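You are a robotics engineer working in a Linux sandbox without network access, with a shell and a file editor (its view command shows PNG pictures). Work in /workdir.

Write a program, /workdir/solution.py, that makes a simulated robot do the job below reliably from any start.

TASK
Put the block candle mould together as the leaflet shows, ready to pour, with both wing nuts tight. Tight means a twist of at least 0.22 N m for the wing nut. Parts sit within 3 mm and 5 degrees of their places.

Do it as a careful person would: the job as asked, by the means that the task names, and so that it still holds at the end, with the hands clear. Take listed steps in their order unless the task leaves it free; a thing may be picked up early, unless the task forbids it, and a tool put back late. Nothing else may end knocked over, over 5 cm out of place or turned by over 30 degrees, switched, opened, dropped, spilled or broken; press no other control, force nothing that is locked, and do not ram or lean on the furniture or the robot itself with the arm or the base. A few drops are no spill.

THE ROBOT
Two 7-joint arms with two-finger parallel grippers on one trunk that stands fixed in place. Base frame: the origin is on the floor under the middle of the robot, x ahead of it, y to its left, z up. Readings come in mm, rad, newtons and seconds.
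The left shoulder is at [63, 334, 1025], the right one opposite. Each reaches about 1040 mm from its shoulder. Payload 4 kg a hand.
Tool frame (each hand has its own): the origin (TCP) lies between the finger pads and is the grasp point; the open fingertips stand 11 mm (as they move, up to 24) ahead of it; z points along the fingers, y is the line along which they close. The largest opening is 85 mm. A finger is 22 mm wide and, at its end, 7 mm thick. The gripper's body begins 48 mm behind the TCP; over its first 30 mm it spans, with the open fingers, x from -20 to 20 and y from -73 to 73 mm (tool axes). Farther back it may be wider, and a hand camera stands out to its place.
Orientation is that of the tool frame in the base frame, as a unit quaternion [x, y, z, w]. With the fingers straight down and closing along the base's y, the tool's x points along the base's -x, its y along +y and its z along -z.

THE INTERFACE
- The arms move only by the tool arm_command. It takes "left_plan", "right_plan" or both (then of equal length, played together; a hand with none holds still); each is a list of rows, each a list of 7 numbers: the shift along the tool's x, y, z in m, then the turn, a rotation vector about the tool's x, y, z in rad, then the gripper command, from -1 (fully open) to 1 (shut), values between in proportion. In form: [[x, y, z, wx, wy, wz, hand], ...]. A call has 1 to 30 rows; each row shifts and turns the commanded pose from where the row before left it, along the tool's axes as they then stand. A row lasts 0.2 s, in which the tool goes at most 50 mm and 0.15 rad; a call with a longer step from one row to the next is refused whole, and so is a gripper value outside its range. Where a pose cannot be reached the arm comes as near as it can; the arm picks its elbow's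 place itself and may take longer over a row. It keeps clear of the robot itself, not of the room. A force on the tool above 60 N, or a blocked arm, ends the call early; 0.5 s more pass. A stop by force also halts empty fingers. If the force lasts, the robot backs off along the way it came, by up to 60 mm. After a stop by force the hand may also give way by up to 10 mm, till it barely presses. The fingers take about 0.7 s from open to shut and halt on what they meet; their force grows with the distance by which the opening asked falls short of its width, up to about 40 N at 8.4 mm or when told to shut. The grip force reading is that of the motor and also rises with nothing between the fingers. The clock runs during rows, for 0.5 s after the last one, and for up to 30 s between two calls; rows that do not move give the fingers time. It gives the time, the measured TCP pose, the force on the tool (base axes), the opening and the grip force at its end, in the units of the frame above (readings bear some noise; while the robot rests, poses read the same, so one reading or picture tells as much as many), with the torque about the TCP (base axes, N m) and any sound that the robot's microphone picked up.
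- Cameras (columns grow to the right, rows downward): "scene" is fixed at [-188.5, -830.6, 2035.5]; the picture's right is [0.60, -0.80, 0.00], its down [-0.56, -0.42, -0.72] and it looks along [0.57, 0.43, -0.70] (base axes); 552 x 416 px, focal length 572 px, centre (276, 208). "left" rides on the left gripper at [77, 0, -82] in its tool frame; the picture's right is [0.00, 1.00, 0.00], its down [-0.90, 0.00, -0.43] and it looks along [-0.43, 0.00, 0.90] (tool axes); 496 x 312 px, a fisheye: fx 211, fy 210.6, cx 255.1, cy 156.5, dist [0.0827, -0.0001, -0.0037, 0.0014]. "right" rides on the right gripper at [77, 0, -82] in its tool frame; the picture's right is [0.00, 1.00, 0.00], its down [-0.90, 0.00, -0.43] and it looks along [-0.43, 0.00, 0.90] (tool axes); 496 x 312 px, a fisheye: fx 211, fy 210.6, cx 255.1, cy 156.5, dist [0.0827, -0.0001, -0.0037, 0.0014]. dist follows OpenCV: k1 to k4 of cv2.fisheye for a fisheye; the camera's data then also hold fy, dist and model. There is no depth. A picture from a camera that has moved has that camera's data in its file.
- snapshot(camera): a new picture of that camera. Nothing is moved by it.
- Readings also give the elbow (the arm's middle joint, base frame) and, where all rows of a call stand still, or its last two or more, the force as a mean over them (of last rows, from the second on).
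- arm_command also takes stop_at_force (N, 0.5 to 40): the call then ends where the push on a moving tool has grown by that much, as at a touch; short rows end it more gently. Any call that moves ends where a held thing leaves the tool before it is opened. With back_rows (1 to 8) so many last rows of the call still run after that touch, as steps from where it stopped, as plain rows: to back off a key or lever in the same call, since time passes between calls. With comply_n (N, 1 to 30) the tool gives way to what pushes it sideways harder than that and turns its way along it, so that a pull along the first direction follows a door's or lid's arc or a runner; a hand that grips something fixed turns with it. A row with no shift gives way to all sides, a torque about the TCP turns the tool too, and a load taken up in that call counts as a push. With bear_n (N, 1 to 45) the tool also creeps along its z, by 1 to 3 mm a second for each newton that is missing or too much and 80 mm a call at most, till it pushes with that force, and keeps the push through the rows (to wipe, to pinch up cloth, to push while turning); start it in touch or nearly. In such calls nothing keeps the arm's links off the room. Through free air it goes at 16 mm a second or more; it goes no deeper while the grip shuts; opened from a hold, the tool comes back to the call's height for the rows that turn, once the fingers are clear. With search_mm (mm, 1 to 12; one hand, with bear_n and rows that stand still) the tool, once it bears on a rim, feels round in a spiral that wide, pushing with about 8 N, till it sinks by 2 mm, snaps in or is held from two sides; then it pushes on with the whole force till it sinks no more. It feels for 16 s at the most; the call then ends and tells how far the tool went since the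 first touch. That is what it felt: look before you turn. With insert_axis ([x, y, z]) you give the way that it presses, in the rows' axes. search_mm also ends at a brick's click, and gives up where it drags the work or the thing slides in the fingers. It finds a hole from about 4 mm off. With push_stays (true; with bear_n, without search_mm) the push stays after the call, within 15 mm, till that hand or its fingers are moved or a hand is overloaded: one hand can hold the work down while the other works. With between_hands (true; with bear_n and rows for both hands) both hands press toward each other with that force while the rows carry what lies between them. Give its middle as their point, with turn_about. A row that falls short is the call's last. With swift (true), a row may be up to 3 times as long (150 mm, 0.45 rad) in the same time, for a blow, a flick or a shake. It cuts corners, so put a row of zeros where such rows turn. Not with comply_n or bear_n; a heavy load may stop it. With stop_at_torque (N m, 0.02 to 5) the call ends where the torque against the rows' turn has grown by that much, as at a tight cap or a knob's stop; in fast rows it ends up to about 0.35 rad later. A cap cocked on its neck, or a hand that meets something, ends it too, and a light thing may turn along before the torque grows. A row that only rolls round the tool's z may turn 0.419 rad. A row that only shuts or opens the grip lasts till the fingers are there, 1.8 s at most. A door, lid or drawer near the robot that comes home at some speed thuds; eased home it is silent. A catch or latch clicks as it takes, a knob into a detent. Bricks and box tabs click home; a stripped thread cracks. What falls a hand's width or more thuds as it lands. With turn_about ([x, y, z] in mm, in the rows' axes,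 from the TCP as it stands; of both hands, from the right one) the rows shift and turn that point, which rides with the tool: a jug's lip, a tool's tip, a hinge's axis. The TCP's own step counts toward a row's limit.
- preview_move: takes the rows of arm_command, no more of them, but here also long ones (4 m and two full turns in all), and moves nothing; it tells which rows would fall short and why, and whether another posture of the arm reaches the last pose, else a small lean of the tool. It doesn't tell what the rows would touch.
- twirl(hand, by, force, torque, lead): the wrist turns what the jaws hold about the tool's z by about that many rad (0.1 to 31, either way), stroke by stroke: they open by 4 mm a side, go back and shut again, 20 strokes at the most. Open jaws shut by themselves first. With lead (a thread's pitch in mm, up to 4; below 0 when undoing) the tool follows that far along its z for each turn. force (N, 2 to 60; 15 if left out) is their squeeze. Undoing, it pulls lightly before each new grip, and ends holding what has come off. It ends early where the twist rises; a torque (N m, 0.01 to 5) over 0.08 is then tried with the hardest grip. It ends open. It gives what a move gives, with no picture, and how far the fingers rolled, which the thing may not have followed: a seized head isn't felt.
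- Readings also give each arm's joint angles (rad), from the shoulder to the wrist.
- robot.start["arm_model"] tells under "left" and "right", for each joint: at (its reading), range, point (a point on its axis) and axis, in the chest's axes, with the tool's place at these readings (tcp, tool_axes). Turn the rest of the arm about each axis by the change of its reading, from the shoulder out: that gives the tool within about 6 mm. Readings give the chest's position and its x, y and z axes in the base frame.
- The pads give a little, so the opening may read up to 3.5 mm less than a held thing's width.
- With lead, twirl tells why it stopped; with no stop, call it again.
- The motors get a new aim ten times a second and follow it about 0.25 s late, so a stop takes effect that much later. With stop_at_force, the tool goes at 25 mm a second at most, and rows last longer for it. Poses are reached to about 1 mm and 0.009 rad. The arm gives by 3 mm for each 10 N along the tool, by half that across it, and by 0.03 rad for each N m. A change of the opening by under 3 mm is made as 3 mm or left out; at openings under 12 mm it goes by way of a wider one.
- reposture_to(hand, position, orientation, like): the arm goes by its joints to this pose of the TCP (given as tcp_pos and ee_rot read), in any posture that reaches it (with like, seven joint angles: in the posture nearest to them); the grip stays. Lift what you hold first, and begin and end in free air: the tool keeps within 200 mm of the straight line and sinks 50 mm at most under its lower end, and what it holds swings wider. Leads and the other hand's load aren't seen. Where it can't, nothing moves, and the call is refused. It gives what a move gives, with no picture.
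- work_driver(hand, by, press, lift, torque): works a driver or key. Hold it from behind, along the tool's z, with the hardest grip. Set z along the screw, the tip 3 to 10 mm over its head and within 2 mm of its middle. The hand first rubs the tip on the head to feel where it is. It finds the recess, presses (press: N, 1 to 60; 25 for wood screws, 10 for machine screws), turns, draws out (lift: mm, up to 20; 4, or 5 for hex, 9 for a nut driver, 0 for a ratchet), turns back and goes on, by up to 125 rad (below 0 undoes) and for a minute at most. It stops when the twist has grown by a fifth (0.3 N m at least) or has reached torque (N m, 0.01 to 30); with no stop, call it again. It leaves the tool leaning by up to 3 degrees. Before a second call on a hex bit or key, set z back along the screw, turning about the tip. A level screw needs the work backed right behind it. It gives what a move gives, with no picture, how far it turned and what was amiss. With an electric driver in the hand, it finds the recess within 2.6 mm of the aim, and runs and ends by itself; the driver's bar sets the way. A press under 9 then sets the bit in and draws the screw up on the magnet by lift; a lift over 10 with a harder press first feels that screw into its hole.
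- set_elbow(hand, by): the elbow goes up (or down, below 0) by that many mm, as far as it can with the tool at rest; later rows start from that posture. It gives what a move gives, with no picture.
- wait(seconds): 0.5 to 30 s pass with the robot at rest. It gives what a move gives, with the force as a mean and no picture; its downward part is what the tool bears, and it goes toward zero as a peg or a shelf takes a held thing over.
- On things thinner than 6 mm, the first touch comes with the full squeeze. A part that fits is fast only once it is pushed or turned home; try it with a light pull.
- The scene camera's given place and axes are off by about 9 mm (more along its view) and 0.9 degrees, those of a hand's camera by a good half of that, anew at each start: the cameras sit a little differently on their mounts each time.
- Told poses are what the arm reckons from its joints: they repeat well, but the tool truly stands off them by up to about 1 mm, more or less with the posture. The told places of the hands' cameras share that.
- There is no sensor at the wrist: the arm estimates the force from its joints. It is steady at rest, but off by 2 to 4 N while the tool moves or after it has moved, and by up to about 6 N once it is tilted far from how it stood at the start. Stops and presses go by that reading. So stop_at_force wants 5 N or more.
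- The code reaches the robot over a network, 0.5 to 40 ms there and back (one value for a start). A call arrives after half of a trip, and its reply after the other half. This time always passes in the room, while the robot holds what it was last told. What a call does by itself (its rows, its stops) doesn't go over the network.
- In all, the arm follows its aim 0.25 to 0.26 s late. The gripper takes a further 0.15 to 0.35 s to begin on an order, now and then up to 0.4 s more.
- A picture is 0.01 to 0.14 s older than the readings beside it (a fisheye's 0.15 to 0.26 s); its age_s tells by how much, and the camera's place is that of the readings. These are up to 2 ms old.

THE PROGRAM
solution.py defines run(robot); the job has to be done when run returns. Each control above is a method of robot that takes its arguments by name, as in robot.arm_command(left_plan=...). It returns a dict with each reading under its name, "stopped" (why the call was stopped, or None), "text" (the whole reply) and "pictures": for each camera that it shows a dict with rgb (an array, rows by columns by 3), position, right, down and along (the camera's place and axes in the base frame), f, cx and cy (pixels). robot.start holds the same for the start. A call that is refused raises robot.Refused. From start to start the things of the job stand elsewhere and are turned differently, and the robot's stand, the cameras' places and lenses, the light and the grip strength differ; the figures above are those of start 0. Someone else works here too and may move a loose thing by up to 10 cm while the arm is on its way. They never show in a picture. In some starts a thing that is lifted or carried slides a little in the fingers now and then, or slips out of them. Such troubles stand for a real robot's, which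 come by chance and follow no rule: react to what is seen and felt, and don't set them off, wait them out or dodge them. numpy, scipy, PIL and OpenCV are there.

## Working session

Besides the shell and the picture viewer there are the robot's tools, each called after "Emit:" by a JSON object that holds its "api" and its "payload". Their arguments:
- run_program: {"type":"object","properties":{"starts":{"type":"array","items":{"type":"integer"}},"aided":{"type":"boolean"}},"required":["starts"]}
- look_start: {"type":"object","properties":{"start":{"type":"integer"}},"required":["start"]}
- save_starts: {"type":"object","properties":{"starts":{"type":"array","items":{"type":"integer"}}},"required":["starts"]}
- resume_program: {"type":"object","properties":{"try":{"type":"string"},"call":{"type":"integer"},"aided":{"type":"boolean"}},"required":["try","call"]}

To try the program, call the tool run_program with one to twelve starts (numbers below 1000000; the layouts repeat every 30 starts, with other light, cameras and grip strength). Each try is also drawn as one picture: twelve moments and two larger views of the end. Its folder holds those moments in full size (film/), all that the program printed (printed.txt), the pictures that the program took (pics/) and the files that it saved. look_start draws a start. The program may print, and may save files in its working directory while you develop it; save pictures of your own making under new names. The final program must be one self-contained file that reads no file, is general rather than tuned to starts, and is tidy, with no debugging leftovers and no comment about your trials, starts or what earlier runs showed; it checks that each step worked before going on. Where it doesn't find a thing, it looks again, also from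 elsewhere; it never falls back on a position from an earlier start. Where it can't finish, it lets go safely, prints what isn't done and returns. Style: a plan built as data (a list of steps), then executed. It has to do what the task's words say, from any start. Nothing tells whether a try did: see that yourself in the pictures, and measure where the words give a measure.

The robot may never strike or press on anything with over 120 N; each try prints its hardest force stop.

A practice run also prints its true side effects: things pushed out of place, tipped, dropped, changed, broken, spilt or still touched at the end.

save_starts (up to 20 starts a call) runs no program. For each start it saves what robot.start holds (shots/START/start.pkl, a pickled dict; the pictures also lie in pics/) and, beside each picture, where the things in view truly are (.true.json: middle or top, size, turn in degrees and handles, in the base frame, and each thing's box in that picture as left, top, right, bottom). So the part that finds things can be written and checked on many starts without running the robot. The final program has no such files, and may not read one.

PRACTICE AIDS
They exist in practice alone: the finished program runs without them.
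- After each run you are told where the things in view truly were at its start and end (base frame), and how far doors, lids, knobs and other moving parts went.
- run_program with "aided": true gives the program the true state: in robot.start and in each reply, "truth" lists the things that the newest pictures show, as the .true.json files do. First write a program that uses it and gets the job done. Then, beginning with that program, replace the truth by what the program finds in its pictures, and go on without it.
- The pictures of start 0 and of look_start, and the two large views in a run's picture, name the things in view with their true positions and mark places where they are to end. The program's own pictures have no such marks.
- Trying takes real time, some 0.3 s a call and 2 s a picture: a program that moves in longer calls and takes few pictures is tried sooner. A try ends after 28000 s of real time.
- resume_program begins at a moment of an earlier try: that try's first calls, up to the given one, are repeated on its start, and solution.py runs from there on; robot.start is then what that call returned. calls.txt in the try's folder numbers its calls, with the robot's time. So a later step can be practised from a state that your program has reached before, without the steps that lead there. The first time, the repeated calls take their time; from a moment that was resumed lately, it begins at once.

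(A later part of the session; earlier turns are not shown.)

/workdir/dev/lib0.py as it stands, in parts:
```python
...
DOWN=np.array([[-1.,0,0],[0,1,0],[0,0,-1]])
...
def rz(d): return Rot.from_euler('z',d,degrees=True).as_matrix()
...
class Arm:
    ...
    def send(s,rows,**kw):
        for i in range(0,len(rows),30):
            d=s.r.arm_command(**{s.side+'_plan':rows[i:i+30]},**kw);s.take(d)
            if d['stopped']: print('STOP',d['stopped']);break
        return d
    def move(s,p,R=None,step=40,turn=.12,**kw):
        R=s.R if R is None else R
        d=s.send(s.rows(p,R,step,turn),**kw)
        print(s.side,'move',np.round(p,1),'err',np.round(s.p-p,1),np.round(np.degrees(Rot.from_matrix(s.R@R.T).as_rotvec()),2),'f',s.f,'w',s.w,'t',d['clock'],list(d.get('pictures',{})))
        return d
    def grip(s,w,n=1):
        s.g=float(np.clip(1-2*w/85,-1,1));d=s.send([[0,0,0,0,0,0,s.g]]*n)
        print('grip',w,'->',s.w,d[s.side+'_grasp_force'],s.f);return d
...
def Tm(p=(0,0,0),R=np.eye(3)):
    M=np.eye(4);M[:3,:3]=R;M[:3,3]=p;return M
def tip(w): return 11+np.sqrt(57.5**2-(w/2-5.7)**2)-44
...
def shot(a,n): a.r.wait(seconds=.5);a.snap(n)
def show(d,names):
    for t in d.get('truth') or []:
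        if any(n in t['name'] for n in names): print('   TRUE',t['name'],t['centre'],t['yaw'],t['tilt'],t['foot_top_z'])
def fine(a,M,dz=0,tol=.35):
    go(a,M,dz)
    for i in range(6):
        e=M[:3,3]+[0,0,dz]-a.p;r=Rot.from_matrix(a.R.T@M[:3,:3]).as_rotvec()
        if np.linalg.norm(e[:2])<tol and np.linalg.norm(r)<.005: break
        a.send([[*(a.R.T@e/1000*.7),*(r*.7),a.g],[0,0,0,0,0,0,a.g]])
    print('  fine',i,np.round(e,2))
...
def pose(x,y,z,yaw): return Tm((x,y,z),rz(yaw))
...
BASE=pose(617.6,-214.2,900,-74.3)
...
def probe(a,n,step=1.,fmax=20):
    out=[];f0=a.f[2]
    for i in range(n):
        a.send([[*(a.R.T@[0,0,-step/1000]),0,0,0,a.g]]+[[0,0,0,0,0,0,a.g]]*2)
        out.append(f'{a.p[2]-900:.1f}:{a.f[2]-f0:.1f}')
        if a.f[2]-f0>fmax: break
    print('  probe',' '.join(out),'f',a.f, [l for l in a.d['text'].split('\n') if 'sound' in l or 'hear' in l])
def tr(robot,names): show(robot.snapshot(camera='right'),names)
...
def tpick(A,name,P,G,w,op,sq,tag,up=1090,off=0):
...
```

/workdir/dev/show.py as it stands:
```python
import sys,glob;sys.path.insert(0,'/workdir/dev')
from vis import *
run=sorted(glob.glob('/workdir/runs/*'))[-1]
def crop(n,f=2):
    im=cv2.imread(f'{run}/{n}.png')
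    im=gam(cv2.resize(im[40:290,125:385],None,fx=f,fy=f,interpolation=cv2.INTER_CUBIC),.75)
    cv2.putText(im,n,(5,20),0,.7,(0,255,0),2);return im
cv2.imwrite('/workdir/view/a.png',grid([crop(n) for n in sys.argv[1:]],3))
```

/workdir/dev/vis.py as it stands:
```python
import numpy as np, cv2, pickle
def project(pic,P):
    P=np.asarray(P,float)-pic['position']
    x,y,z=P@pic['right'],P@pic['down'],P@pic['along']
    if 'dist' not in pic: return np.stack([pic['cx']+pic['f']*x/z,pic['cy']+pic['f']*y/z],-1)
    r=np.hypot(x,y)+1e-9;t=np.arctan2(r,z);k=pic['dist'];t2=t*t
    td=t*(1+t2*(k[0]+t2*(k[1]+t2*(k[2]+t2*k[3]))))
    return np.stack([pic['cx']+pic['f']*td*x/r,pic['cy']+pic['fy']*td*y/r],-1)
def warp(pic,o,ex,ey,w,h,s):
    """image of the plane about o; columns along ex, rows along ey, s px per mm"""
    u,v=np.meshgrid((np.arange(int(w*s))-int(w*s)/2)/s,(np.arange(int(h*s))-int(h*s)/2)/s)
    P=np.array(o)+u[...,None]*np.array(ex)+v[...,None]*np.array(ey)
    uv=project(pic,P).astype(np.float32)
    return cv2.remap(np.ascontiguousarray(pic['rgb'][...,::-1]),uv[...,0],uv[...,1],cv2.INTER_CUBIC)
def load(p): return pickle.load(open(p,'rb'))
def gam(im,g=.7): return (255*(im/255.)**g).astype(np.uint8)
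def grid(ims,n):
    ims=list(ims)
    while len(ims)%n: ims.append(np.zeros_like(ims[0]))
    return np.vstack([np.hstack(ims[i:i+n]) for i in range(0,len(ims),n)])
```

View /workdir/view/a.png

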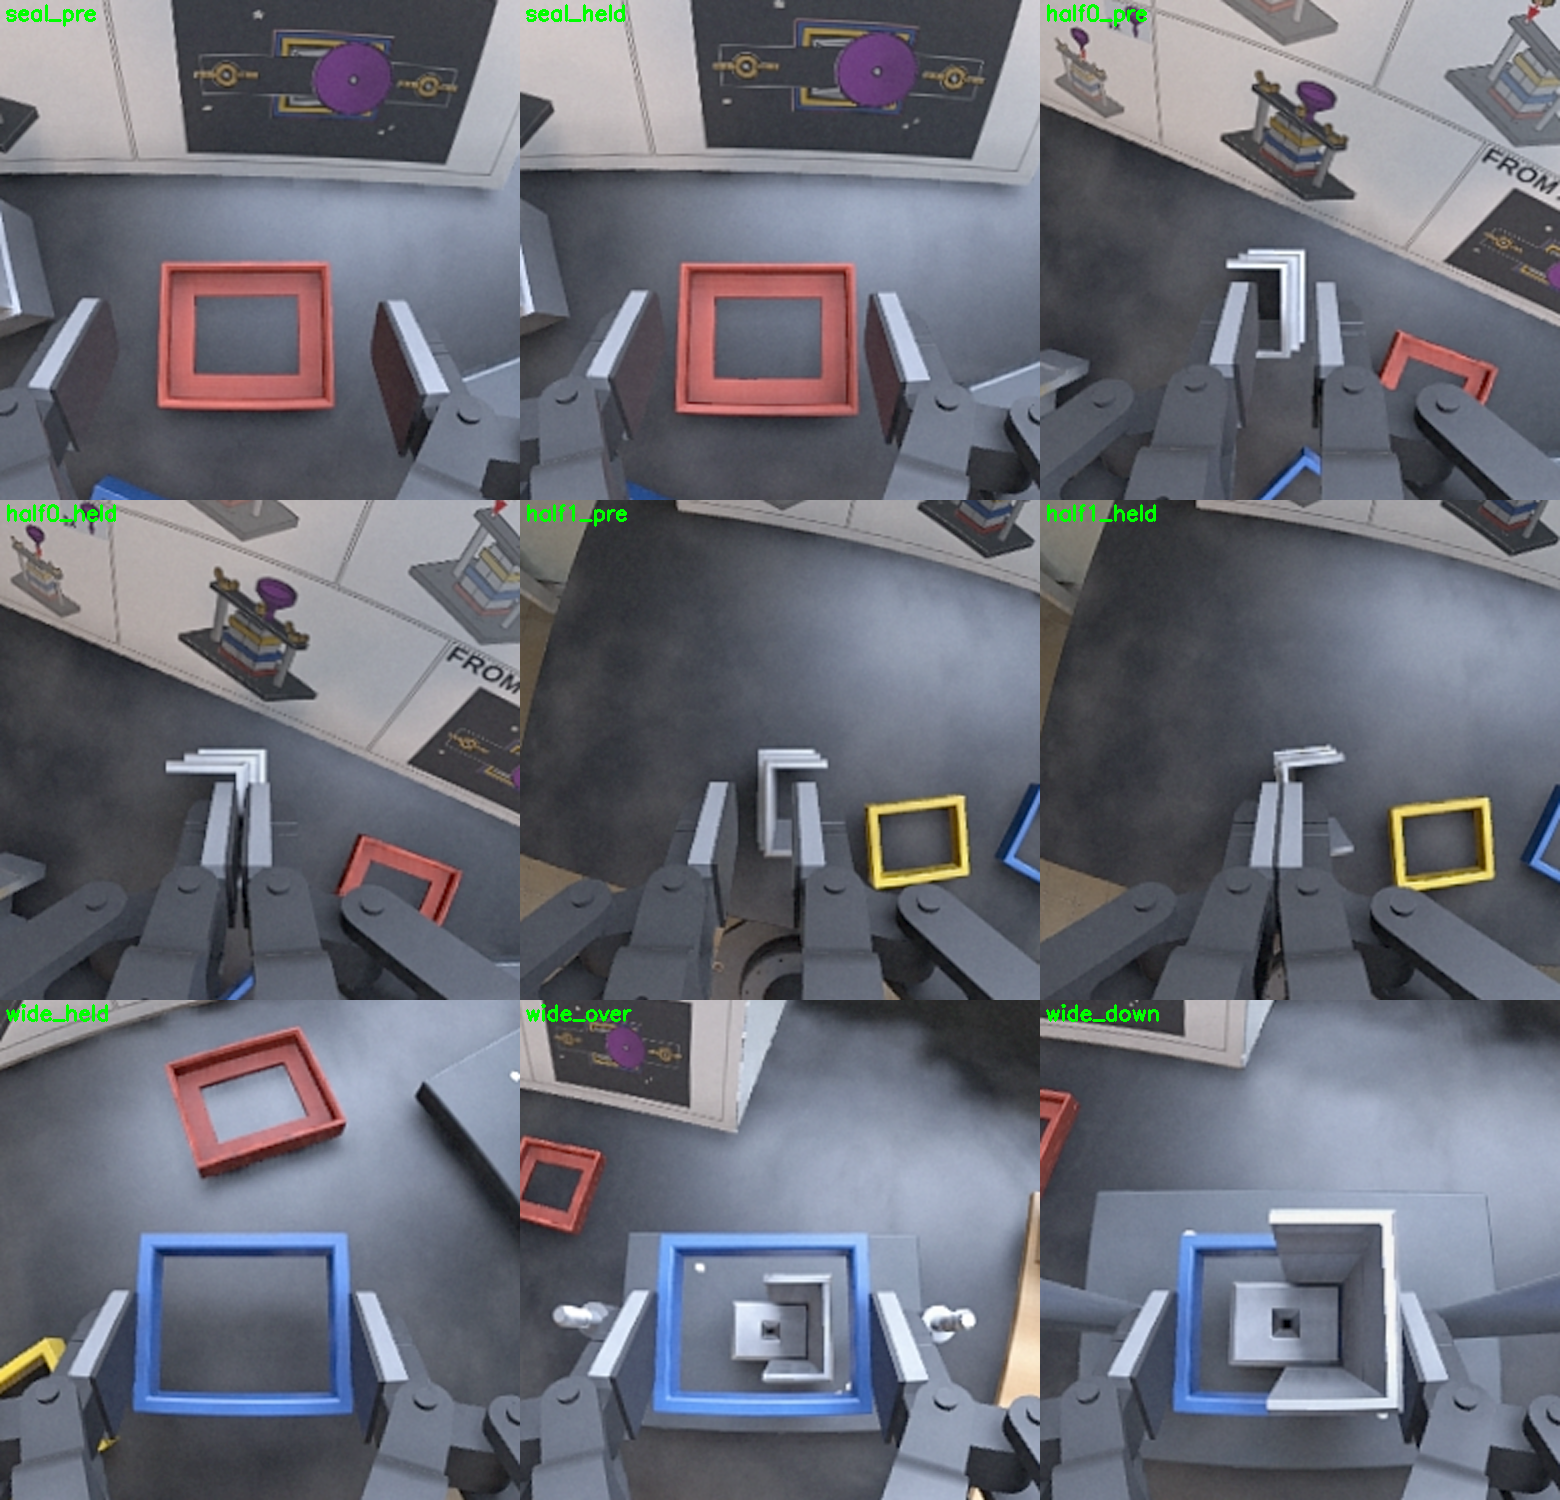

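```bash
cd /workdir
ls runs/005_start4/*.pkl runs/006_start4/*.pkl runs/004_start4/*.pkl runs/007_start4/*.pkl | tr '\n' ' '; tail -3 runs/010_start4/calls.txt
```

```text
runs/004_start4/leaf0.pkl runs/004_start4/leaf1.pkl runs/004_start4/leaf2.pkl runs/004_start4/leaf3.pkl runs/004_start4/leaf4.pkl runs/004_start4/leaf5.pkl runs/004_start4/leaf6.pkl runs/004_start4/leaf7.pkl runs/004_start4/leaf8.pkl runs/004_start4/leaf9.pkl runs/005_start4/base0.pkl runs/005_start4/base1.pkl runs/005_start4/base2.pkl runs/005_start4/base3.pkl runs/005_start4/base4.pkl runs/005_start4/bridge0.pkl runs/005_start4/bridge1.pkl runs/005_start4/bridge2.pkl runs/005_start4/funnel0.pkl runs/005_start4/funnel1.pkl runs/005_start4/half0.pkl runs/005_start4/half1.pkl runs/005_start4/half2.pkl runs/005_start4/half3.pkl runs/005_start4/half4.pkl runs/005_start4/narrow0.pkl runs/005_start4/nut0.pkl runs/005_start4/nut1.pkl runs/005_start4/pin0.pkl runs/005_start4/pin1.pkl runs/005_start4/rod0.pkl runs/005_start4/rod1.pkl runs/005_start4/seal0.pkl runs/005_start4/seal1.pkl runs/005_start4/wide0.pkl runs/005_start4/wide1.pkl runs/006_start4/base0.pkl runs/006_start4/base1.pkl runs/006_start4/base2.pkl runs/006_start4/base3.pkl runs/006_start4/base4.pkl runs/006_start4/funnel0.pkl runs/006_start4/funnel1.pkl runs/006_start4/funnel2.pkl runs/006_start4/half0.pkl runs/006_start4/half1.pkl runs/006_start4/half2.pkl runs/006_start4/half3.pkl runs/006_start4/halfb0.pkl runs/006_start4/halfb1.pkl runs/006_start4/halfb2.pkl runs/006_start4/halfb3.pkl runs/006_start4/hand0.pkl runs/006_start4/hand1.pkl runs/006_start4/hand2.pkl runs/006_start4/hand3.pkl runs/006_start4/hand4.pkl runs/006_start4/narrow0.pkl runs/006_start4/narrow1.pkl runs/006_start4/nut0.pkl runs/006_start4/nut1.pkl runs/006_start4/nut2.pkl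 runs/006_start4/nut3.pkl runs/006_start4/nut4.pkl runs/006_start4/own0.pkl runs/006_start4/own1.pkl runs/006_start4/own2.pkl runs/006_start4/own3.pkl runs/006_start4/own4.pkl runs/006_start4/pin0.pkl runs/006_start4/pin1.pkl runs/006_start4/pin2.pkl runs/006_start4/rod0.pkl runs/006_start4/rod1.pkl runs/006_start4/rod2.pkl runs/006_start4/wide0.pkl runs/006_start4/wide1.pkl 332 350.1 s wait
333 350.1 s snapshot
334 350.2 s snapshotls: cannot access 'runs/007_start4/*.pkl': No such file or directory
```

```bash
cd /workdir; python3 - <<'E'
import sys;sys.path.insert(0,'dev')
from vis import *
ims=[]
for n,P in [('006_start4/nut0',(643,-411,918)),('006_start4/nut1',(643,-411,918)),('006_start4/nut2',(643,-411,918)),('006_start4/nut3',(643,-411,918)),('006_start4/nut4',(641,-501,918)),('005_start4/nut0',(643,-411,918)),('006_start4/rod0',(633,-270,1020)),('006_start4/rod1',(633,-270,1020)),('006_start4/rod2',(602,-158,1020))]:
    d=load('runs/'+n+'.pkl');p=d['pic'];u,v=np.int32(project(p,P));u=np.clip(u,60,436);v=np.clip(v,50,262)
    im=gam(cv2.resize(p['rgb'][v-50:v+50,u-60:u+60,::-1],None,fx=4.3,fy=4.3,interpolation=cv2.INTER_CUBIC),.8);cv2.putText(im,n,(5,20),0,.6,(0,255,0),2);ims.append(im)
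cv2.imwrite('view/a.png',grid(ims,3))
E
```

```text
(no output)
```

View /workdir/view/a.png

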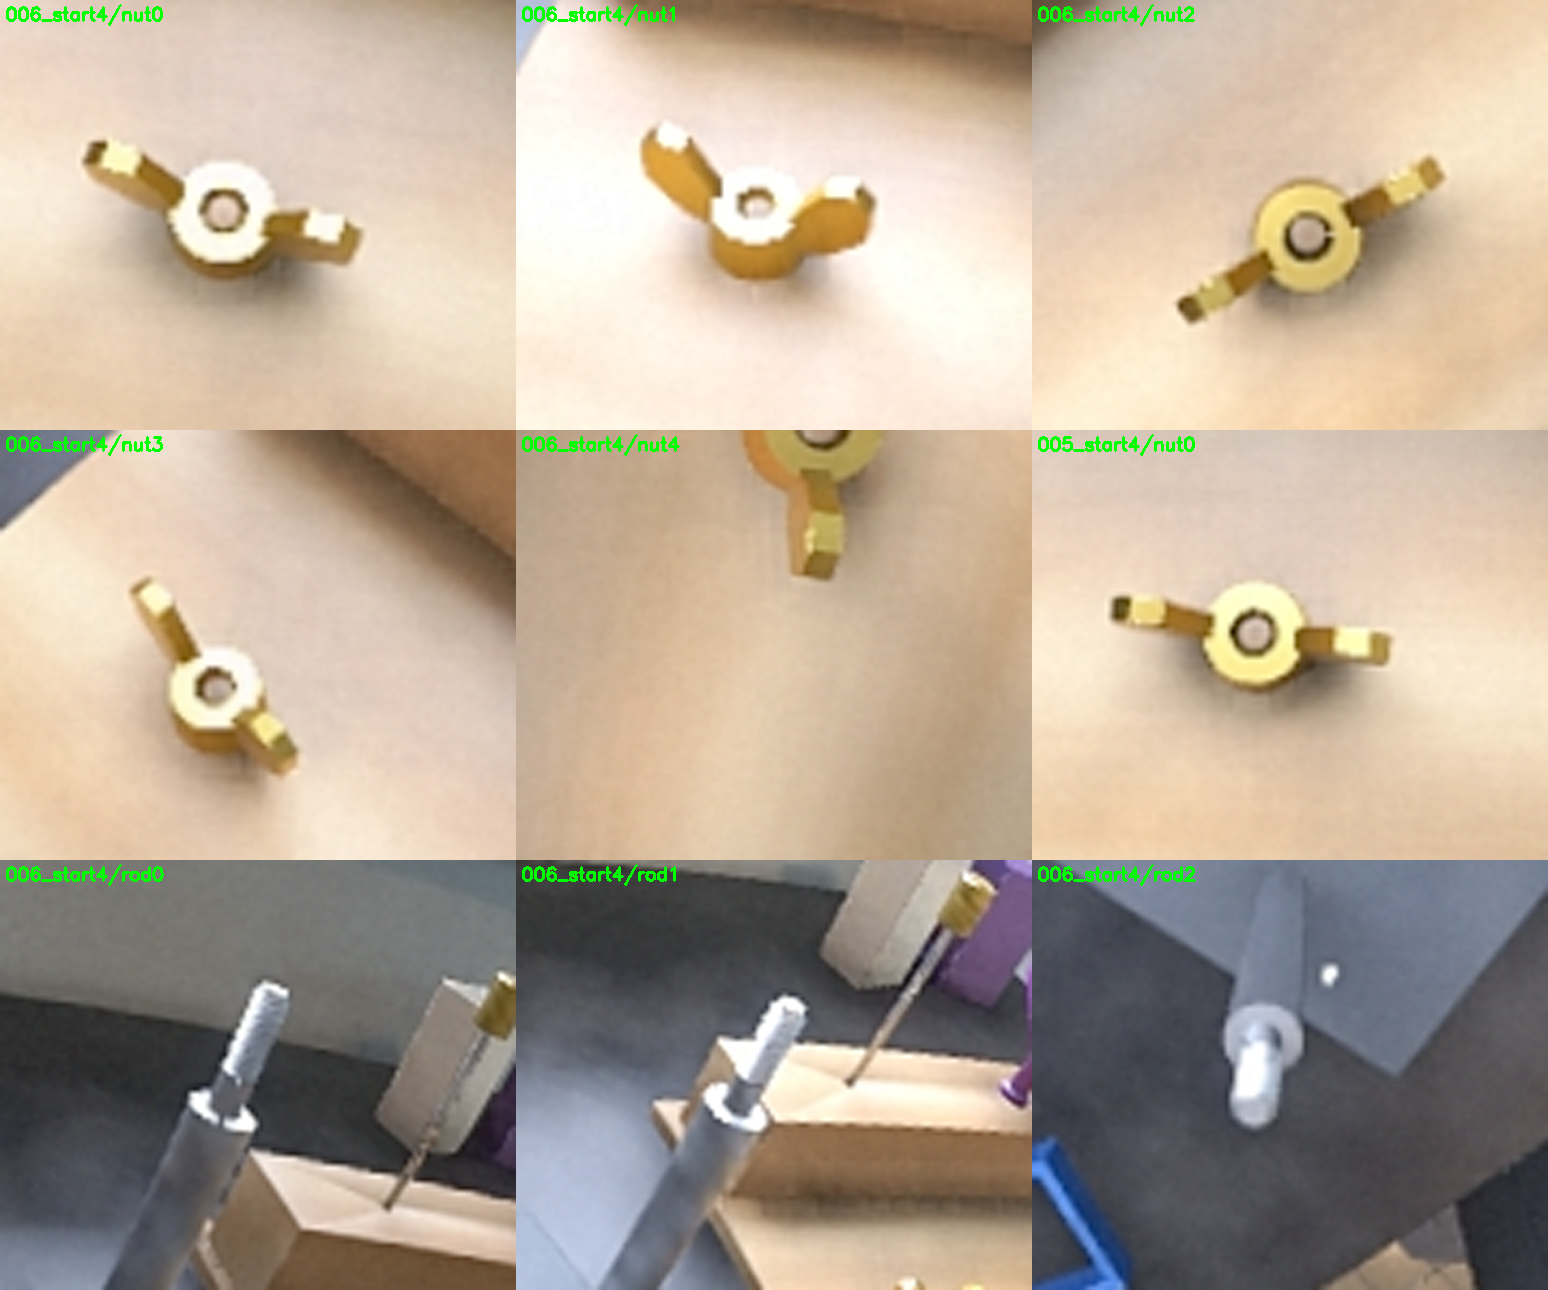

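```bash
cd /workdir; cat >> dev/lib0.py <<'E'
def roll(a,ang,dz=0,step=.4,**kw):
    n=int(np.ceil(abs(ang)/step));return a.send([[0,0,dz/n/1000,0,0,ang/n,a.g]]*n,**kw)
def st(a,tag=''):
    print(tag,'p',np.round(a.p,1),'f',a.f,'T',a.t,'w',a.w,'j7',a.d['right_joint angles'][6],'t',a.d['clock'],[l for l in a.d['text'].split('\n') if 'sound' in l or 'hear' in l])
E
cat > dev/e8.py <<'E'
def run(robot):
    A=Arm(robot,'right')
    R=rz(180)@DOWN;G=Tm(np.array([0,0,2+tip(14)]),R)
    tpick(A,'nut',pose(643,-411,908,-99),G,14,26,0,'nut',1100)
    M=BASE@Tm((-58,0,133),rz(0))@G
    A.move([*M[:2,3],1100],M[:3,:3]);fine(A,M,5);shot(A,'nut_over');print('touch at',M[2,3]-900);probe(A,10,1,4);shot(A,'nut_down');tr(robot,['nut']);st(A)
    for i in range(6):
        roll(A,np.pi/2,.25);st(A,'turn');roll(A,np.pi/2,.25);st(A,'turn');tr(robot,['nut'])
        if i in(0,3): shot(A,f'nut_turn{i}')
        A.grip(44);tr(robot,['nut']);roll(A,-np.pi);A.grip(0);st(A,'regrip')
    shot(A,'nut_end')
E
cat dev/lib0.py dev/e8.py > solution.py
```

```text
(no output)
```

Emit:
{"api": "resume_program", "payload": {"try": "010_start4", "call": 334, "aided": true}}

```text
start 4: the program ran to its end; ended at 448 s after 86 calls; force stops 0; side effects: mould nut0 is still touched; picture: runs/011_start4/film.png
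truly, at the start (base frame, mm): mould base middle [617.0, -214.0, 967.0], turned -74.0 degrees; mould seal middle [665.0, -46.0, 906.0], turned -88.0 degrees; mould half middle [683.0, 57.0, 945.0], turned -67.0 degrees; mould half middle [569.0, 157.0, 945.0], turned 102.0 degrees; wide clamp band middle [571.0, -14.0, 907.0], turned -107.0 degrees; narrow clamp band middle [558.0, 77.0, 907.0], turned -73.0 degrees; mould bridge middle [577.0, -455.0, 921.0], turned -91.0 degrees; wick pin middle [717.0, -407.0, 968.0], turned -91.0 degrees; filling funnel middle [717.0, -497.0, 963.0], turned -91.0 degrees; wing nut middle [643.0, -411.0, 918.0], turned -99.0 degrees; wing nut middle [641.0, -501.0, 918.0], turned -83.0 degrees; leaflet middle [826.0, 54.0, 1033.0], turned -90.0 degrees
truly, at the end (base frame, mm): mould base middle [617.0, -214.0, 967.0], turned -74.0 degrees; mould seal middle [664.0, -46.0, 906.0], turned -88.0 degrees; mould half middle [620.0, -227.0, 961.0], turned -74.0 degrees; mould half middle [569.0, 157.0, 945.0], turned 108.0 degrees; wide clamp band middle [616.0, -214.0, 951.0], turned -74.0 degrees; narrow clamp band middle [616.0, -214.0, 985.0], turned -74.0 degrees; mould bridge middle [617.0, -213.0, 1015.0], turned -74.0 degrees; wick pin middle [717.0, -407.0, 968.0], turned -91.0 degrees; filling funnel middle [716.0, -497.0, 963.0], turned -91.0 degrees; wing nut middle [602.0, -158.0, 1034.0], turned -13.0 degrees; wing nut middle [641.0, -500.0, 918.0], turned -83.0 degrees; top black chest drawer middle [649.0, -190.0, 765.0], slid to 0.0 (shut 0.0, open 353.0); leaflet middle [826.0, 54.0, 1033.0], turned -90.0 degrees; fittings rack middle [647.0, -456.0, 922.0], turned -91.0 degrees
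truly, parts that move: top black chest drawer slides from 0 (shut) to 353 (open) mm: 0 at the start, 0 to 0 on the way, 0 at the end; second black chest drawer slides from 0 (shut) to 353 (open) mm: 0 at the start, 0 to 0 on the way, 0 at the end
407.3 []
turn p [ 602.3 -157.6 1052.3] f [2.1 2.  0.6] T [ 0.29  0.29 -0.07] w 14.0 j7 -1.843 t 409.0 []
turn p [ 602.2 -157.8 1051.9] f [ 2.   2.3 -1. ] T [ 0.2  -0.02  0.05] w 14.0 j7 -3.061 t 410.8 []
   TRUE wing nut [602.0, -158.0, 1036.0] 167.0 0 [1025.0, 1046.0]
   TRUE wing nut [641.0, -500.0, 918.0] -83.0 0 [908.0, 929.0]
grip 44 -> 44.0 0.1 [ 1.2 -0.3 -0.6]
   TRUE wing nut [602.0, -158.0, 1036.0] 167.0 0 [1025.0, 1046.0]
   TRUE wing nut [641.0, -500.0, 918.0] -83.0 0 [908.0, 929.0]
grip 0 -> 14.0 37.7 [ 1.4  0.9 -0.5]
regrip p [ 602.2 -157.7 1051.7] f [ 1.4  0.9 -0.5] T [0.43 0.04 0.13] w 14.0 j7 -0.714 t 416.6 []
turn p [ 602.  -157.8 1051.6] f [ 1.8  1.7 -0.9] T [ 0.2  -0.01  0.15] w 14.0 j7 -1.845 t 418.3 []
turn p [ 601.6 -157.6 1051.2] f [ 2.2  1.8 -1. ] T [ 0.2  -0.07  0.08] w 14.0 j7 -3.06 t 420.1 []
   TRUE wing nut [602.0, -158.0, 1035.0] -12.0 0 [1025.0, 1046.0]
   TRUE wing nut [641.0, -500.0, 918.0] -83.0 0 [908.0, 929.0]
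grip 44 -> 44.0 0.1 [ 1.6  0.2 -0.8]
   TRUE wing nut [602.0, -158.0, 1035.0] -13.0 0 [1025.0, 1046.0]
   TRUE wing nut [641.0, -500.0, 918.0] -83.0 0 [908.0, 929.0]
grip 0 -> 14.0 38.1 [ 1.4  1.6 -0.7]
regrip p [ 601.9 -157.7 1051. ] f [ 1.4  1.6 -0.7] T [ 0.   -0.13 -0.01] w 14.0 j7 -0.721 t 427.6 []
turn p [ 602.2 -157.6 1050.9] f [-0.6  3.2  0.1] T [ 0.1  -0.02  0.06] w 14.0 j7 -1.854 t 429.3 []
turn p [ 602.  -157.9 1050.5] f [1.7 4.4 0.4] T [-0.28 -0.07  0.12] w 14.0 j7 -3.058 t 431.1 []
   TRUE wing nut [602.0, -158.0, 1035.0] 167.0 0 [1024.0, 1045.0]
   TRUE wing nut [641.0, -500.0, 918.0] -83.0 0 [908.0, 929.0]
grip 44 -> 44.0 0.0 [ 0.1  0.9 -0.2]
   TRUE wing nut [602.0, -158.0, 1035.0] 167.0 0 [1024.0, 1045.0]
   TRUE wing nut [641.0, -500.0, 918.0] -83.0 0 [908.0, 929.0]
grip 0 -> 14.0 37.9 [1.2 2.4 0.1]
regrip p [ 602.5 -157.5 1050.1] f [1.2 2.4 0.1] T [ 0.17 -0.18  0.12] w 14.0 j7 -0.73 t 437.3 []
turn p [ 602.1 -157.7 1050. ] f [ 2.9  1.9 -0.6] T [0.25 0.08 0.11] w 14.0 j7 -1.855 t 439.0 []
turn p [ 601.5 -157.6 1049.7] f [2.  0.8 0.1] T [0.38 0.09 0.11] w 14.0 j7 -3.061 t 440.9 []
   TRUE wing nut [602.0, -158.0, 1034.0] -12.0 0 [1024.0, 1045.0]
   TRUE wing nut [641.0, -500.0, 918.0] -83.0 0 [908.0, 929.0]
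grip 44 -> 44.0 0.0 [-0.1 -0.9  0. ]
   TRUE wing nut [602.0, -158.0, 1034.0] -13.0 0 [1024.0, 1045.0]
   TRUE wing nut [641.0, -500.0, 918.0] -83.0 0 [908.0, 929.0]
grip 0 -> 14.0 37.5 [0.2 2.2 0.8]
regrip p [ 602.1 -157.5 1049.6] f [0.2 2.2 0.8] T [ 0.18 -0.11  0.11] w 14.0 j7 -0.73 t 447.0 []
```

```bash
cd /workdir; head -40 runs/011_start4/printed.txt; python3 dev/show.py nut_pre nut_held nut_over nut_down nut_turn0 nut_end
```

```text
right move [ 617.7 -214.  1100. ] err [0.4 0.4 0.2] [-0.07 -0.09  0.  ] f [-1.7 -1.6 -1.2] w 25.5 t 351.4 []
right move [ 643. -411. 1100.] err [-0.8  0.8  0.5] [-0.07  0.09 -0.24] f [ 0.9 -2.  -0.1] w 25.5 t 353.7 []
right move [ 643.  -411.   969.5] err [-0.5 -0.8 -0.4] [-0.06  0.25 -0.24] f [-0.9 -1.2 -1. ] w 25.5 t 355.7 []
  fine 3 [ 0.    0.1  -0.21]
right move [ 643.  -411.   934.5] err [-0.7 -0.6 -0.1] [-0.26 -0.22 -0.01] f [0.1 0.1 0.5] w 25.5 t 360.9 []
grip 0 -> 14.0 37.7 [0.  0.1 0.1]
right move [ 643.  -411.   964.5] err [0.6 0.3 0.3] [ 0.16 -0.01 -0.01] f [ 1.  -0.9 -0.1] w 14.0 t 363.5 []
right move [ 643.6 -410.7 1100. ] err [-0.3  0.4 -0.1] [0. 0. 0.] f [-0.2 -0.7  0.2] w 14.0 t 366.0 []
right move [ 601.9 -158.4 1100. ] err [ 0.9  0.3 -0.4] [ 0.25 -0.05 -0.1 ] f [ 0.8  0.2 -1.5] w 14.0 t 368.0 []
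right move [ 601.9 -158.4 1064.5] err [-0.2 -0.2  0.2] [-0.04  0.32 -0.1 ] f [ 0.   0.7 -2.3] w 14.0 t 368.9 []
  fine 5 [ 0.61  0.24 -0.41]
touch at 159.4853024694139
  probe 163.2:0.2 162.3:0.5 161.0:0.5 160.1:0.7 158.9:0.6 157.7:0.2 157.3:0.5 156.4:0.7 156.0:1.9 155.8:2.9 f [-0.6 -1.4  1.6] []
   TRUE wing nut [602.0, -157.0, 1042.0] -74.0 0 [1032.0, 1053.0]
   TRUE wing nut [641.0, -500.0, 918.0] -83.0 0 [908.0, 929.0]
 p [ 602.8 -158.6 1055.8] f [-0.6 -1.4  1.6] T [ 0.19 -0.31  0.14] w 14.0 j7 -1.635 t 386.5 []
turn p [ 601.2 -158.5 1054.4] f [-3.5 -1.9 -0.1] T [-0.01  0.09  0.03] w 14.0 j7 -2.775 t 389.2 []
turn p [ 601.  -157.1 1055.3] f [-1.9  0.1  3.7] T [0.18 0.09 0.02] w 14.0 j7 -3.061 t 391.4 []
   TRUE wing nut [602.0, -158.0, 1042.0] 167.0 0 [1032.0, 1053.0]
   TRUE wing nut [641.0, -500.0, 918.0] -83.0 0 [908.0, 929.0]
grip 44 -> 44.0 0.2 [-0.3 -1.   0.3]
   TRUE wing nut [602.0, -158.0, 1037.0] 167.0 0 [1026.0, 1047.0]
   TRUE wing nut [641.0, -500.0, 918.0] -83.0 0 [908.0, 929.0]
grip 0 -> 14.0 37.9 [0.6 1.2 1. ]
regrip p [ 602.1 -157.3 1053.3] f [0.6 1.2 1. ] T [ 0.23 -0.18  0.21] w 14.0 j7 -0.71 t 398.2 []
turn p [ 602.  -157.5 1053.2] f [ 0.9  2.5 -0.8] T [ 0.33 -0.1   0.01] w 14.0 j7 -1.838 t 399.9 []
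turn p [ 601.7 -157.4 1052.8] f [ 0.5  2.1 -0.1] T [ 0.33 -0.18  0.12] w 14.0 j7 -3.058 t 401.7 []
   TRUE wing nut [602.0, -158.0, 1036.0] -13.0 0 [1026.0, 1047.0]
   TRUE wing nut [641.0, -500.0, 918.0] -83.0 0 [908.0, 929.0]
grip 44 -> 44.0 0.1 [ 0.  -0.6  0. ]
   TRUE wing nut [602.0, -158.0, 1036.0] -13.0 0 [1026.0, 1047.0]
   TRUE wing nut [641.0, -500.0, 918.0] -83.0 0 [908.0, 929.0]
grip 0 -> 14.0 38.1 [1.4 1.6 0.6]
regrip p [ 602.  -157.7 1052.4] f [1.4 1.6 0.6] T [ 0.22 -0.22 -0.03] w 14.0 j7 -0.714 t 407.3 []
turn p [ 602.3 -157.6 1052.3] f [2.1 2.  0.6] T [ 0.29  0.29 -0.07] w 14.0 j7 -1.843 t 409.0 []
turn p [ 602.2 -157.8 1051.9] f [ 2.   2.3 -1. ] T [ 0.2  -0.02  0.05] w 14.0 j7 -3.061 t 410.8 []
   TRUE wing nut [602.0, -158.0, 1036.0] 167.0 0 [1025.0, 1046.0]
   TRUE wing nut [641.0, -500.0, 918.0] -83.0 0 [908.0, 929.0]
grip 44 -> 44.0 0.1 [ 1.2 -0.3 -0.6]
   TRUE wing nut [602.0, -158.0, 1036.0] 167.0 0 [1025.0, 1046.0]
```

View /workdir/view/a.png

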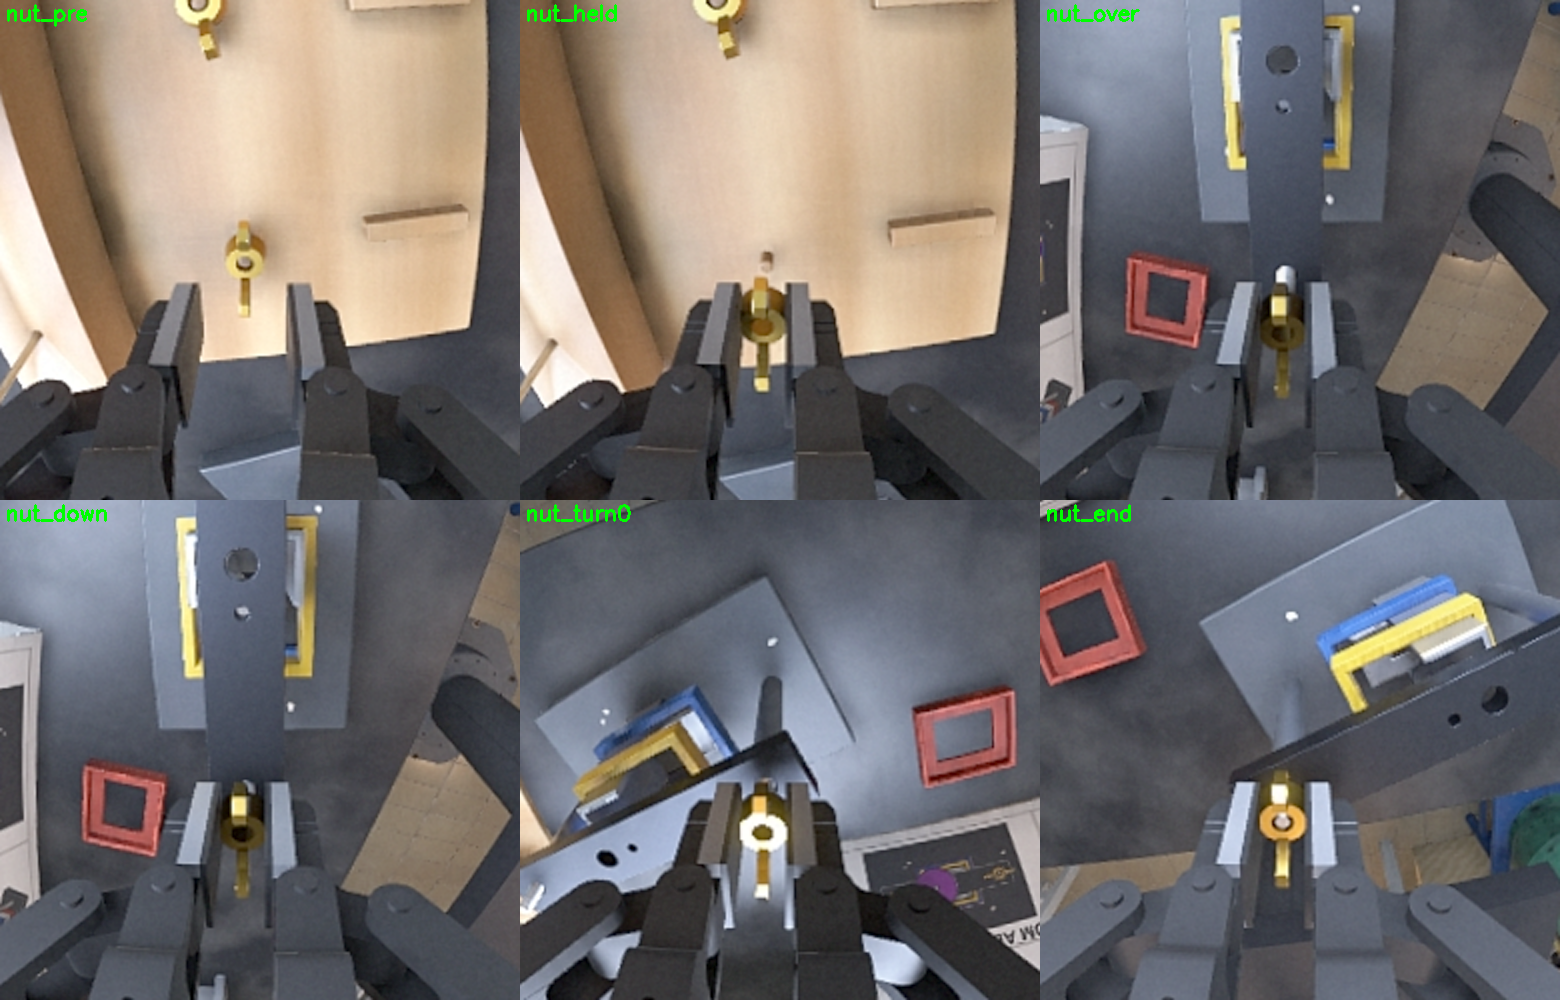

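```bash
cd /workdir
tail -3 runs/011_start4/calls.txt
cat > dev/e9.py <<'E'
def run(robot):
    A=Arm(robot,'right')
    A.grip(44);roll(A,-np.pi);A.grip(0);st(A,'start')
    for i in range(12):
        d=roll(A,np.pi,.5,step=.2,stop_at_torque=.15);st(A,'turn');tr(robot,['nut','base'])
        if d['stopped']: print(d['text']);break
        A.grip(44);roll(A,-np.pi);A.grip(0)
    for i in range(14):
        A.send([[0,0,0,0,0,.03,A.g]]+[[0,0,0,0,0,0,A.g]]*3);st(A,'inch %.1f'%np.degrees(np.arctan2(A.R[1,0],A.R[0,0])))
        show(robot.snapshot(camera='right'),['base','nut']) if i%3==2 else 0
        if abs(A.t[2])>.6: break
    print(A.d['text'])
E
cat dev/lib0.py dev/e9.py > solution.py
```

```text
418 447.0 s arm_command
419 448.0 s wait
420 448.0 s snapshot
```

```bash
cd /workdir; sed -i "s/    A.grip(44);roll(A,-np.pi);A.grip(0);st(A,'start')/    A.grip(0);st(A,'start')/" dev/e9.py; cat dev/lib0.py dev/e9.py > solution.py
```

```text
(no output)
```

Emit:
{"api": "resume_program", "payload": {"try": "011_start4", "call": 420, "aided": true}}

```text
start 4: the program ran to its end; ended at 471 s after 21 calls; force stops 0; side effects: mould nut0 is still touched; picture: runs/012_start4/film.png
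truly, at the start (base frame, mm): mould base middle [617.0, -214.0, 967.0], turned -74.0 degrees; mould seal middle [665.0, -46.0, 906.0], turned -88.0 degrees; mould half middle [683.0, 57.0, 945.0], turned -67.0 degrees; mould half middle [569.0, 157.0, 945.0], turned 102.0 degrees; wide clamp band middle [571.0, -14.0, 907.0], turned -107.0 degrees; narrow clamp band middle [558.0, 77.0, 907.0], turned -73.0 degrees; mould bridge middle [577.0, -455.0, 921.0], turned -91.0 degrees; wick pin middle [717.0, -407.0, 968.0], turned -91.0 degrees; filling funnel middle [717.0, -497.0, 963.0], turned -91.0 degrees; wing nut middle [643.0, -411.0, 918.0], turned -99.0 degrees; wing nut middle [641.0, -501.0, 918.0], turned -83.0 degrees; leaflet middle [826.0, 54.0, 1033.0], turned -90.0 degrees
truly, at the end (base frame, mm): mould base middle [617.0, -213.0, 967.0], turned -75.0 degrees; mould seal middle [664.0, -46.0, 906.0], turned -88.0 degrees; mould half middle [621.0, -227.0, 961.0], turned -75.0 degrees; mould half middle [569.0, 157.0, 945.0], turned 108.0 degrees; wide clamp band middle [616.0, -213.0, 951.0], turned -75.0 degrees; narrow clamp band middle [617.0, -214.0, 985.0], turned -75.0 degrees; mould bridge middle [617.0, -213.0, 1015.0], turned -74.0 degrees; wick pin middle [717.0, -407.0, 968.0], turned -91.0 degrees; filling funnel middle [716.0, -497.0, 963.0], turned -91.0 degrees; wing nut middle [602.0, -157.0, 1034.0], turned -58.0 degrees; wing nut middle [641.0, -500.0, 918.0], turned -83.0 degrees; top black chest drawer middle [649.0, -190.0, 765.0], slid to 0.0 (shut 0.0, open 353.0); leaflet middle [826.0, 54.0, 1033.0], turned -90.0 degrees; fittings rack middle [647.0, -456.0, 922.0], turned -91.0 degrees
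truly, parts that move: top black chest drawer slides from 0 (shut) to 353 (open) mm: 0 at the start, 0 to 0 on the way, 0 at the end; second black chest drawer slides from 0 (shut) to 353 (open) mm: 0 at the start, 0 to 0 on the way, 0 at the end
03 -0.01  0.04] w 14.0 j7 -1.194 t 457.9 []
inch -43.1 p [ 602.6 -156.7 1049.3] f [ 0.1 -1.  -0.4] T [0.11 0.04 0.12] w 14.0 j7 -1.218 t 459.2 []
inch -44.9 p [ 602.6 -156.7 1049.3] f [ 0.4 -1.2 -0.5] T [0.2  0.04 0.17] w 14.0 j7 -1.248 t 460.5 []
   TRUE mould base [617.0, -213.0, 967.0] -75.0 0 [900.0, 1033.0]
   TRUE wing nut [602.0, -157.0, 1034.0] -44.0 0 [1023.0, 1044.0]
   TRUE wing nut [641.0, -500.0, 918.0] -83.0 0 [908.0, 929.0]
inch -46.5 p [ 602.6 -156.7 1049.3] f [-0.4 -1.8 -1. ] T [0.31 0.   0.13] w 14.0 j7 -1.272 t 461.9 []
inch -48.3 p [ 602.6 -156.7 1049.3] f [ 0.4 -1.9 -1.3] T [0.34 0.18 0.14] w 14.0 j7 -1.302 t 463.2 []
inch -50.1 p [ 602.6 -156.7 1049.3] f [-0.2 -1.6 -1.1] T [0.26 0.03 0.17] w 14.0 j7 -1.33 t 464.5 []
   TRUE mould base [617.0, -213.0, 967.0] -75.0 0 [900.0, 1033.0]
   TRUE wing nut [602.0, -157.0, 1034.0] -49.0 0 [1023.0, 1044.0]
   TRUE wing nut [641.0, -500.0, 918.0] -83.0 0 [908.0, 929.0]
inch -51.8 p [ 602.6 -156.6 1049.3] f [ 0.1 -1.4 -0.9] T [0.27 0.08 0.16] w 14.0 j7 -1.358 t 465.8 []
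inch -53.6 p [ 602.6 -156.6 1049.3] f [-0.2 -2.  -1.3] T [0.4  0.04 0.14] w 14.0 j7 -1.386 t 467.1 []
inch -55.2 p [ 602.6 -156.6 1049.3] f [ 0.1 -1.9 -1.6] T [0.34 0.06 0.13] w 14.0 j7 -1.412 t 468.4 []
   TRUE mould base [617.0, -213.0, 967.0] -75.0 0 [900.0, 1033.0]
   TRUE wing nut [602.0, -157.0, 1034.0] -55.0 0 [1023.0, 1044.0]
   TRUE wing nut [641.0, -500.0, 918.0] -83.0 0 [908.0, 929.0]
inch -56.9 p [ 602.6 -156.6 1049.3] f [-0.1 -1.2 -1.5] T [0.31 0.06 0.07] w 14.0 j7 -1.438 t 469.8 []
inch -58.7 p [ 602.6 -156.6 1049.3] f [-0.4 -1.3 -1.3] T [0.31 0.09 0.05] w 14.0 j7 -1.468 t 471.1 []
clock: 471.1
left_tcp_pos: [399.8, 449.3, 1200.0]
left_ee_rot: [0.001, 1.0, 0.0, 0.0]
left_force: [-0.3, -1.0, -0.9]
left_mean force: [-0.25, -0.96, -0.88]
left_ft_torque: [0.19, -0.11, -0.04]
left_grip_width: 85.1
left_grasp_force: 0.0
left_joint angles: [-1.232, 0.393, -1.45, 1.201, 0.408, 1.866, 3.06]
left_elbow: [101.1, 480.0, 1416.0]
right_tcp_pos: [602.6, -156.6, 1049.3]
right_ee_rot: [0.872, -0.49, 0.001, -0.003]
right_force: [-0.4, -1.3, -1.3]
right_mean force: [-0.46, -1.36, -1.26]
right_ft_torque: [0.31, 0.09, 0.05]
right_grip_width: 14.0
right_grasp_force: 37.8
right_joint angles: [0.143, 0.677, -0.382, 0.918, 0.234, 1.576, -1.468]
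right_elbow: [320.1, -298.0, 1354.1]
right joints allow a turn about the tool's z of: [1.745, -4.887]
chest position: [0.0, 0.1, 1024.7]
chest axes: [[1.0, 0.0, 0.0], [0.0, 1.0, 0.0], [0.0, 0.0, 1.0]]
```

```bash
cd /workdir; head -45 runs/012_start4/printed.txt
```

```text
grip 0 -> 14.0 38.4 [2.  3.2 0.1]
start p [ 602.4 -156.8 1049.4] f [2.  3.2 0.1] T [-0.05  0.07  0.03] w 14.0 j7 -0.731 t 451.4 []
STOP stopped in row 3 (right hand): the torque grew by the amount asked; the commanded pose is now the measured one
turn p [ 602.5 -156.7 1049.4] f [ 0.2 -0.4  0.5] T [0.05 0.01 0.03] w 14.0 j7 -1.084 t 452.6 []
   TRUE mould base [617.0, -213.0, 967.0] -75.0 0 [900.0, 1033.0]
   TRUE wing nut [602.0, -157.0, 1034.0] -34.0 0 [1023.0, 1044.0]
   TRUE wing nut [641.0, -500.0, 918.0] -83.0 0 [908.0, 929.0]
clock: 452.6
left_tcp_pos: [399.9, 449.2, 1200.0]
left_ee_rot: [0.001, 1.0, 0.0, 0.0]
left_force: [-0.4, -0.9, -0.8]
left_ft_torque: [0.17, -0.12, -0.04]
left_grip_width: 85.1
left_grasp_force: 0.0
left_joint angles: [-1.232, 0.393, -1.45, 1.201, 0.408, 1.864, 3.06]
left_elbow: [101.1, 480.0, 1416.0]
right_tcp_pos: [602.5, -156.7, 1049.4]
right_ee_rot: [0.954, -0.298, 0.001, -0.002]
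right_force: [0.2, -0.4, 0.5]
right_ft_torque: [0.05, 0.01, 0.03]
right_grip_width: 14.0
right_grasp_force: 37.4
right_joint angles: [0.103, 0.693, -0.483, 0.916, 0.298, 1.587, -1.084]
right_elbow: [326.1, -308.8, 1350.9]
right joints allow a turn about the tool's z of: [2.269, -4.538]
chest position: [0.0, 0.1, 1024.7]
chest axes: [[1.0, 0.0, 0.0], [0.0, 1.0, 0.0], [0.0, 0.0, 1.0]]
stopped in row 3 (right hand): the torque grew by the amount asked; the commanded pose is now the measured one
inch -36.3 p [ 602.5 -156.7 1049.4] f [ 0.  -0.7  0.5] T [-0.03 -0.02  0.08] w 14.0 j7 -1.108 t 453.9 []
inch -37.9 p [ 602.5 -156.7 1049.4] f [ 0.  -1.   0.9] T [-0.05 -0.01  0.08] w 14.0 j7 -1.136 t 455.2 []
inch -39.6 p [ 602.5 -156.7 1049.4] f [ 0.  -1.2  0.2] T [0.04 0.02 0.11] w 14.0 j7 -1.164 t 456.6 []
   TRUE mould base [617.0, -213.0, 967.0] -75.0 0 [900.0, 1033.0]
   TRUE wing nut [602.0, -157.0, 1034.0] -39.0 0 [1023.0, 1044.0]
   TRUE wing nut [641.0, -500.0, 918.0] -83.0 0 [908.0, 929.0]
inch -41.5 p [ 602.5 -156.7 1049.3] f [ 0. -1.  0.] T [ 0.03 -0.01  0.04] w 14.0 j7 -1.194 t 457.9 []
inch -43.1 p [ 602.6 -156.7 1049.3] f [ 0.1 -1.  -0.4] T [0.11 0.04 0.12] w 14.0 j7 -1.218 t 459.2 []
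inch -44.9 p [ 602.6 -156.7 1049.3] f [ 0.4 -1.2 -0.5] T [0.2  0.04 0.17] w 14.0 j7 -1.248 t 460.5 []
   TRUE mould base [617.0, -213.0, 967.0] -75.0 0 [900.0, 1033.0]
   TRUE wing nut [602.0, -157.0, 1034.0] -44.0 0 [1023.0, 1044.0]
   TRUE wing nut [641.0, -500.0, 918.0] -83.0 0 [908.0, 929.0]
inch -46.5 p [ 602.6 -156.7 1049.3] f [-0.4 -1.8 -1. ] T [0.31 0.   0.13] w 14.0 j7 -1.272 t 461.9 []
inch -48.3 p [ 602.6 -156.7 1049.3] f [ 0.4 -1.9 -1.3] T [0.34 0.18 0.14] w 14.0 j7 -1.302 t 463.2 []
inch -50.1 p [ 602.6 -156.7 1049.3] f [-0.2 -1.6 -1.1] T [0.26 0.03 0.17] w 14.0 j7 -1.33 t 464.5 []
   TRUE mould base [617.0, -213.0, 967.0] -75.0 0 [900.0, 1033.0]
   TRUE wing nut [602.0, -157.0, 1034.0] -49.0 0 [1023.0, 1044.0]
```

```bash
cd /workdir; tail -1 runs/012_start4/calls.txt
cat > dev/e10.py <<'E'
def yaw(A): return np.degrees(np.arctan2(A.R[1,0],A.R[0,0]))
def tl(robot):
    t=robot.snapshot(camera='right')['truth']
    print('      ',[(x['name'][-4:],x['centre'],x['yaw'],x['foot_top_z'][0]) for x in t if x['name']=='mould base' or ('nut' in x['name'] and x['centre'][2]>1000)])
    return [x for x in t if x['name']=='mould base'][0]['yaw']
def run(robot):
    A=Arm(robot,'right')
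    A.grip(44);roll(A,-np.pi);A.grip(0);st(A,'start')
    y0=tl(robot)
    for i in range(10):
        for j in range(8 if i>4 else 1):
            n=8 if i>4 else 1
            d=roll(A,np.pi/n,.5/n,step=.4);st(A,'turn %d %.1f'%(i,yaw(A)))
            y=tl(robot)
            if abs(y-y0)>2 or abs(A.t[2])>.5: return
        A.grip(44);roll(A,-np.pi);A.grip(0)
E
cat dev/lib0.py dev/e10.py > solution.py
```

```text
441 471.1 s arm_command
```

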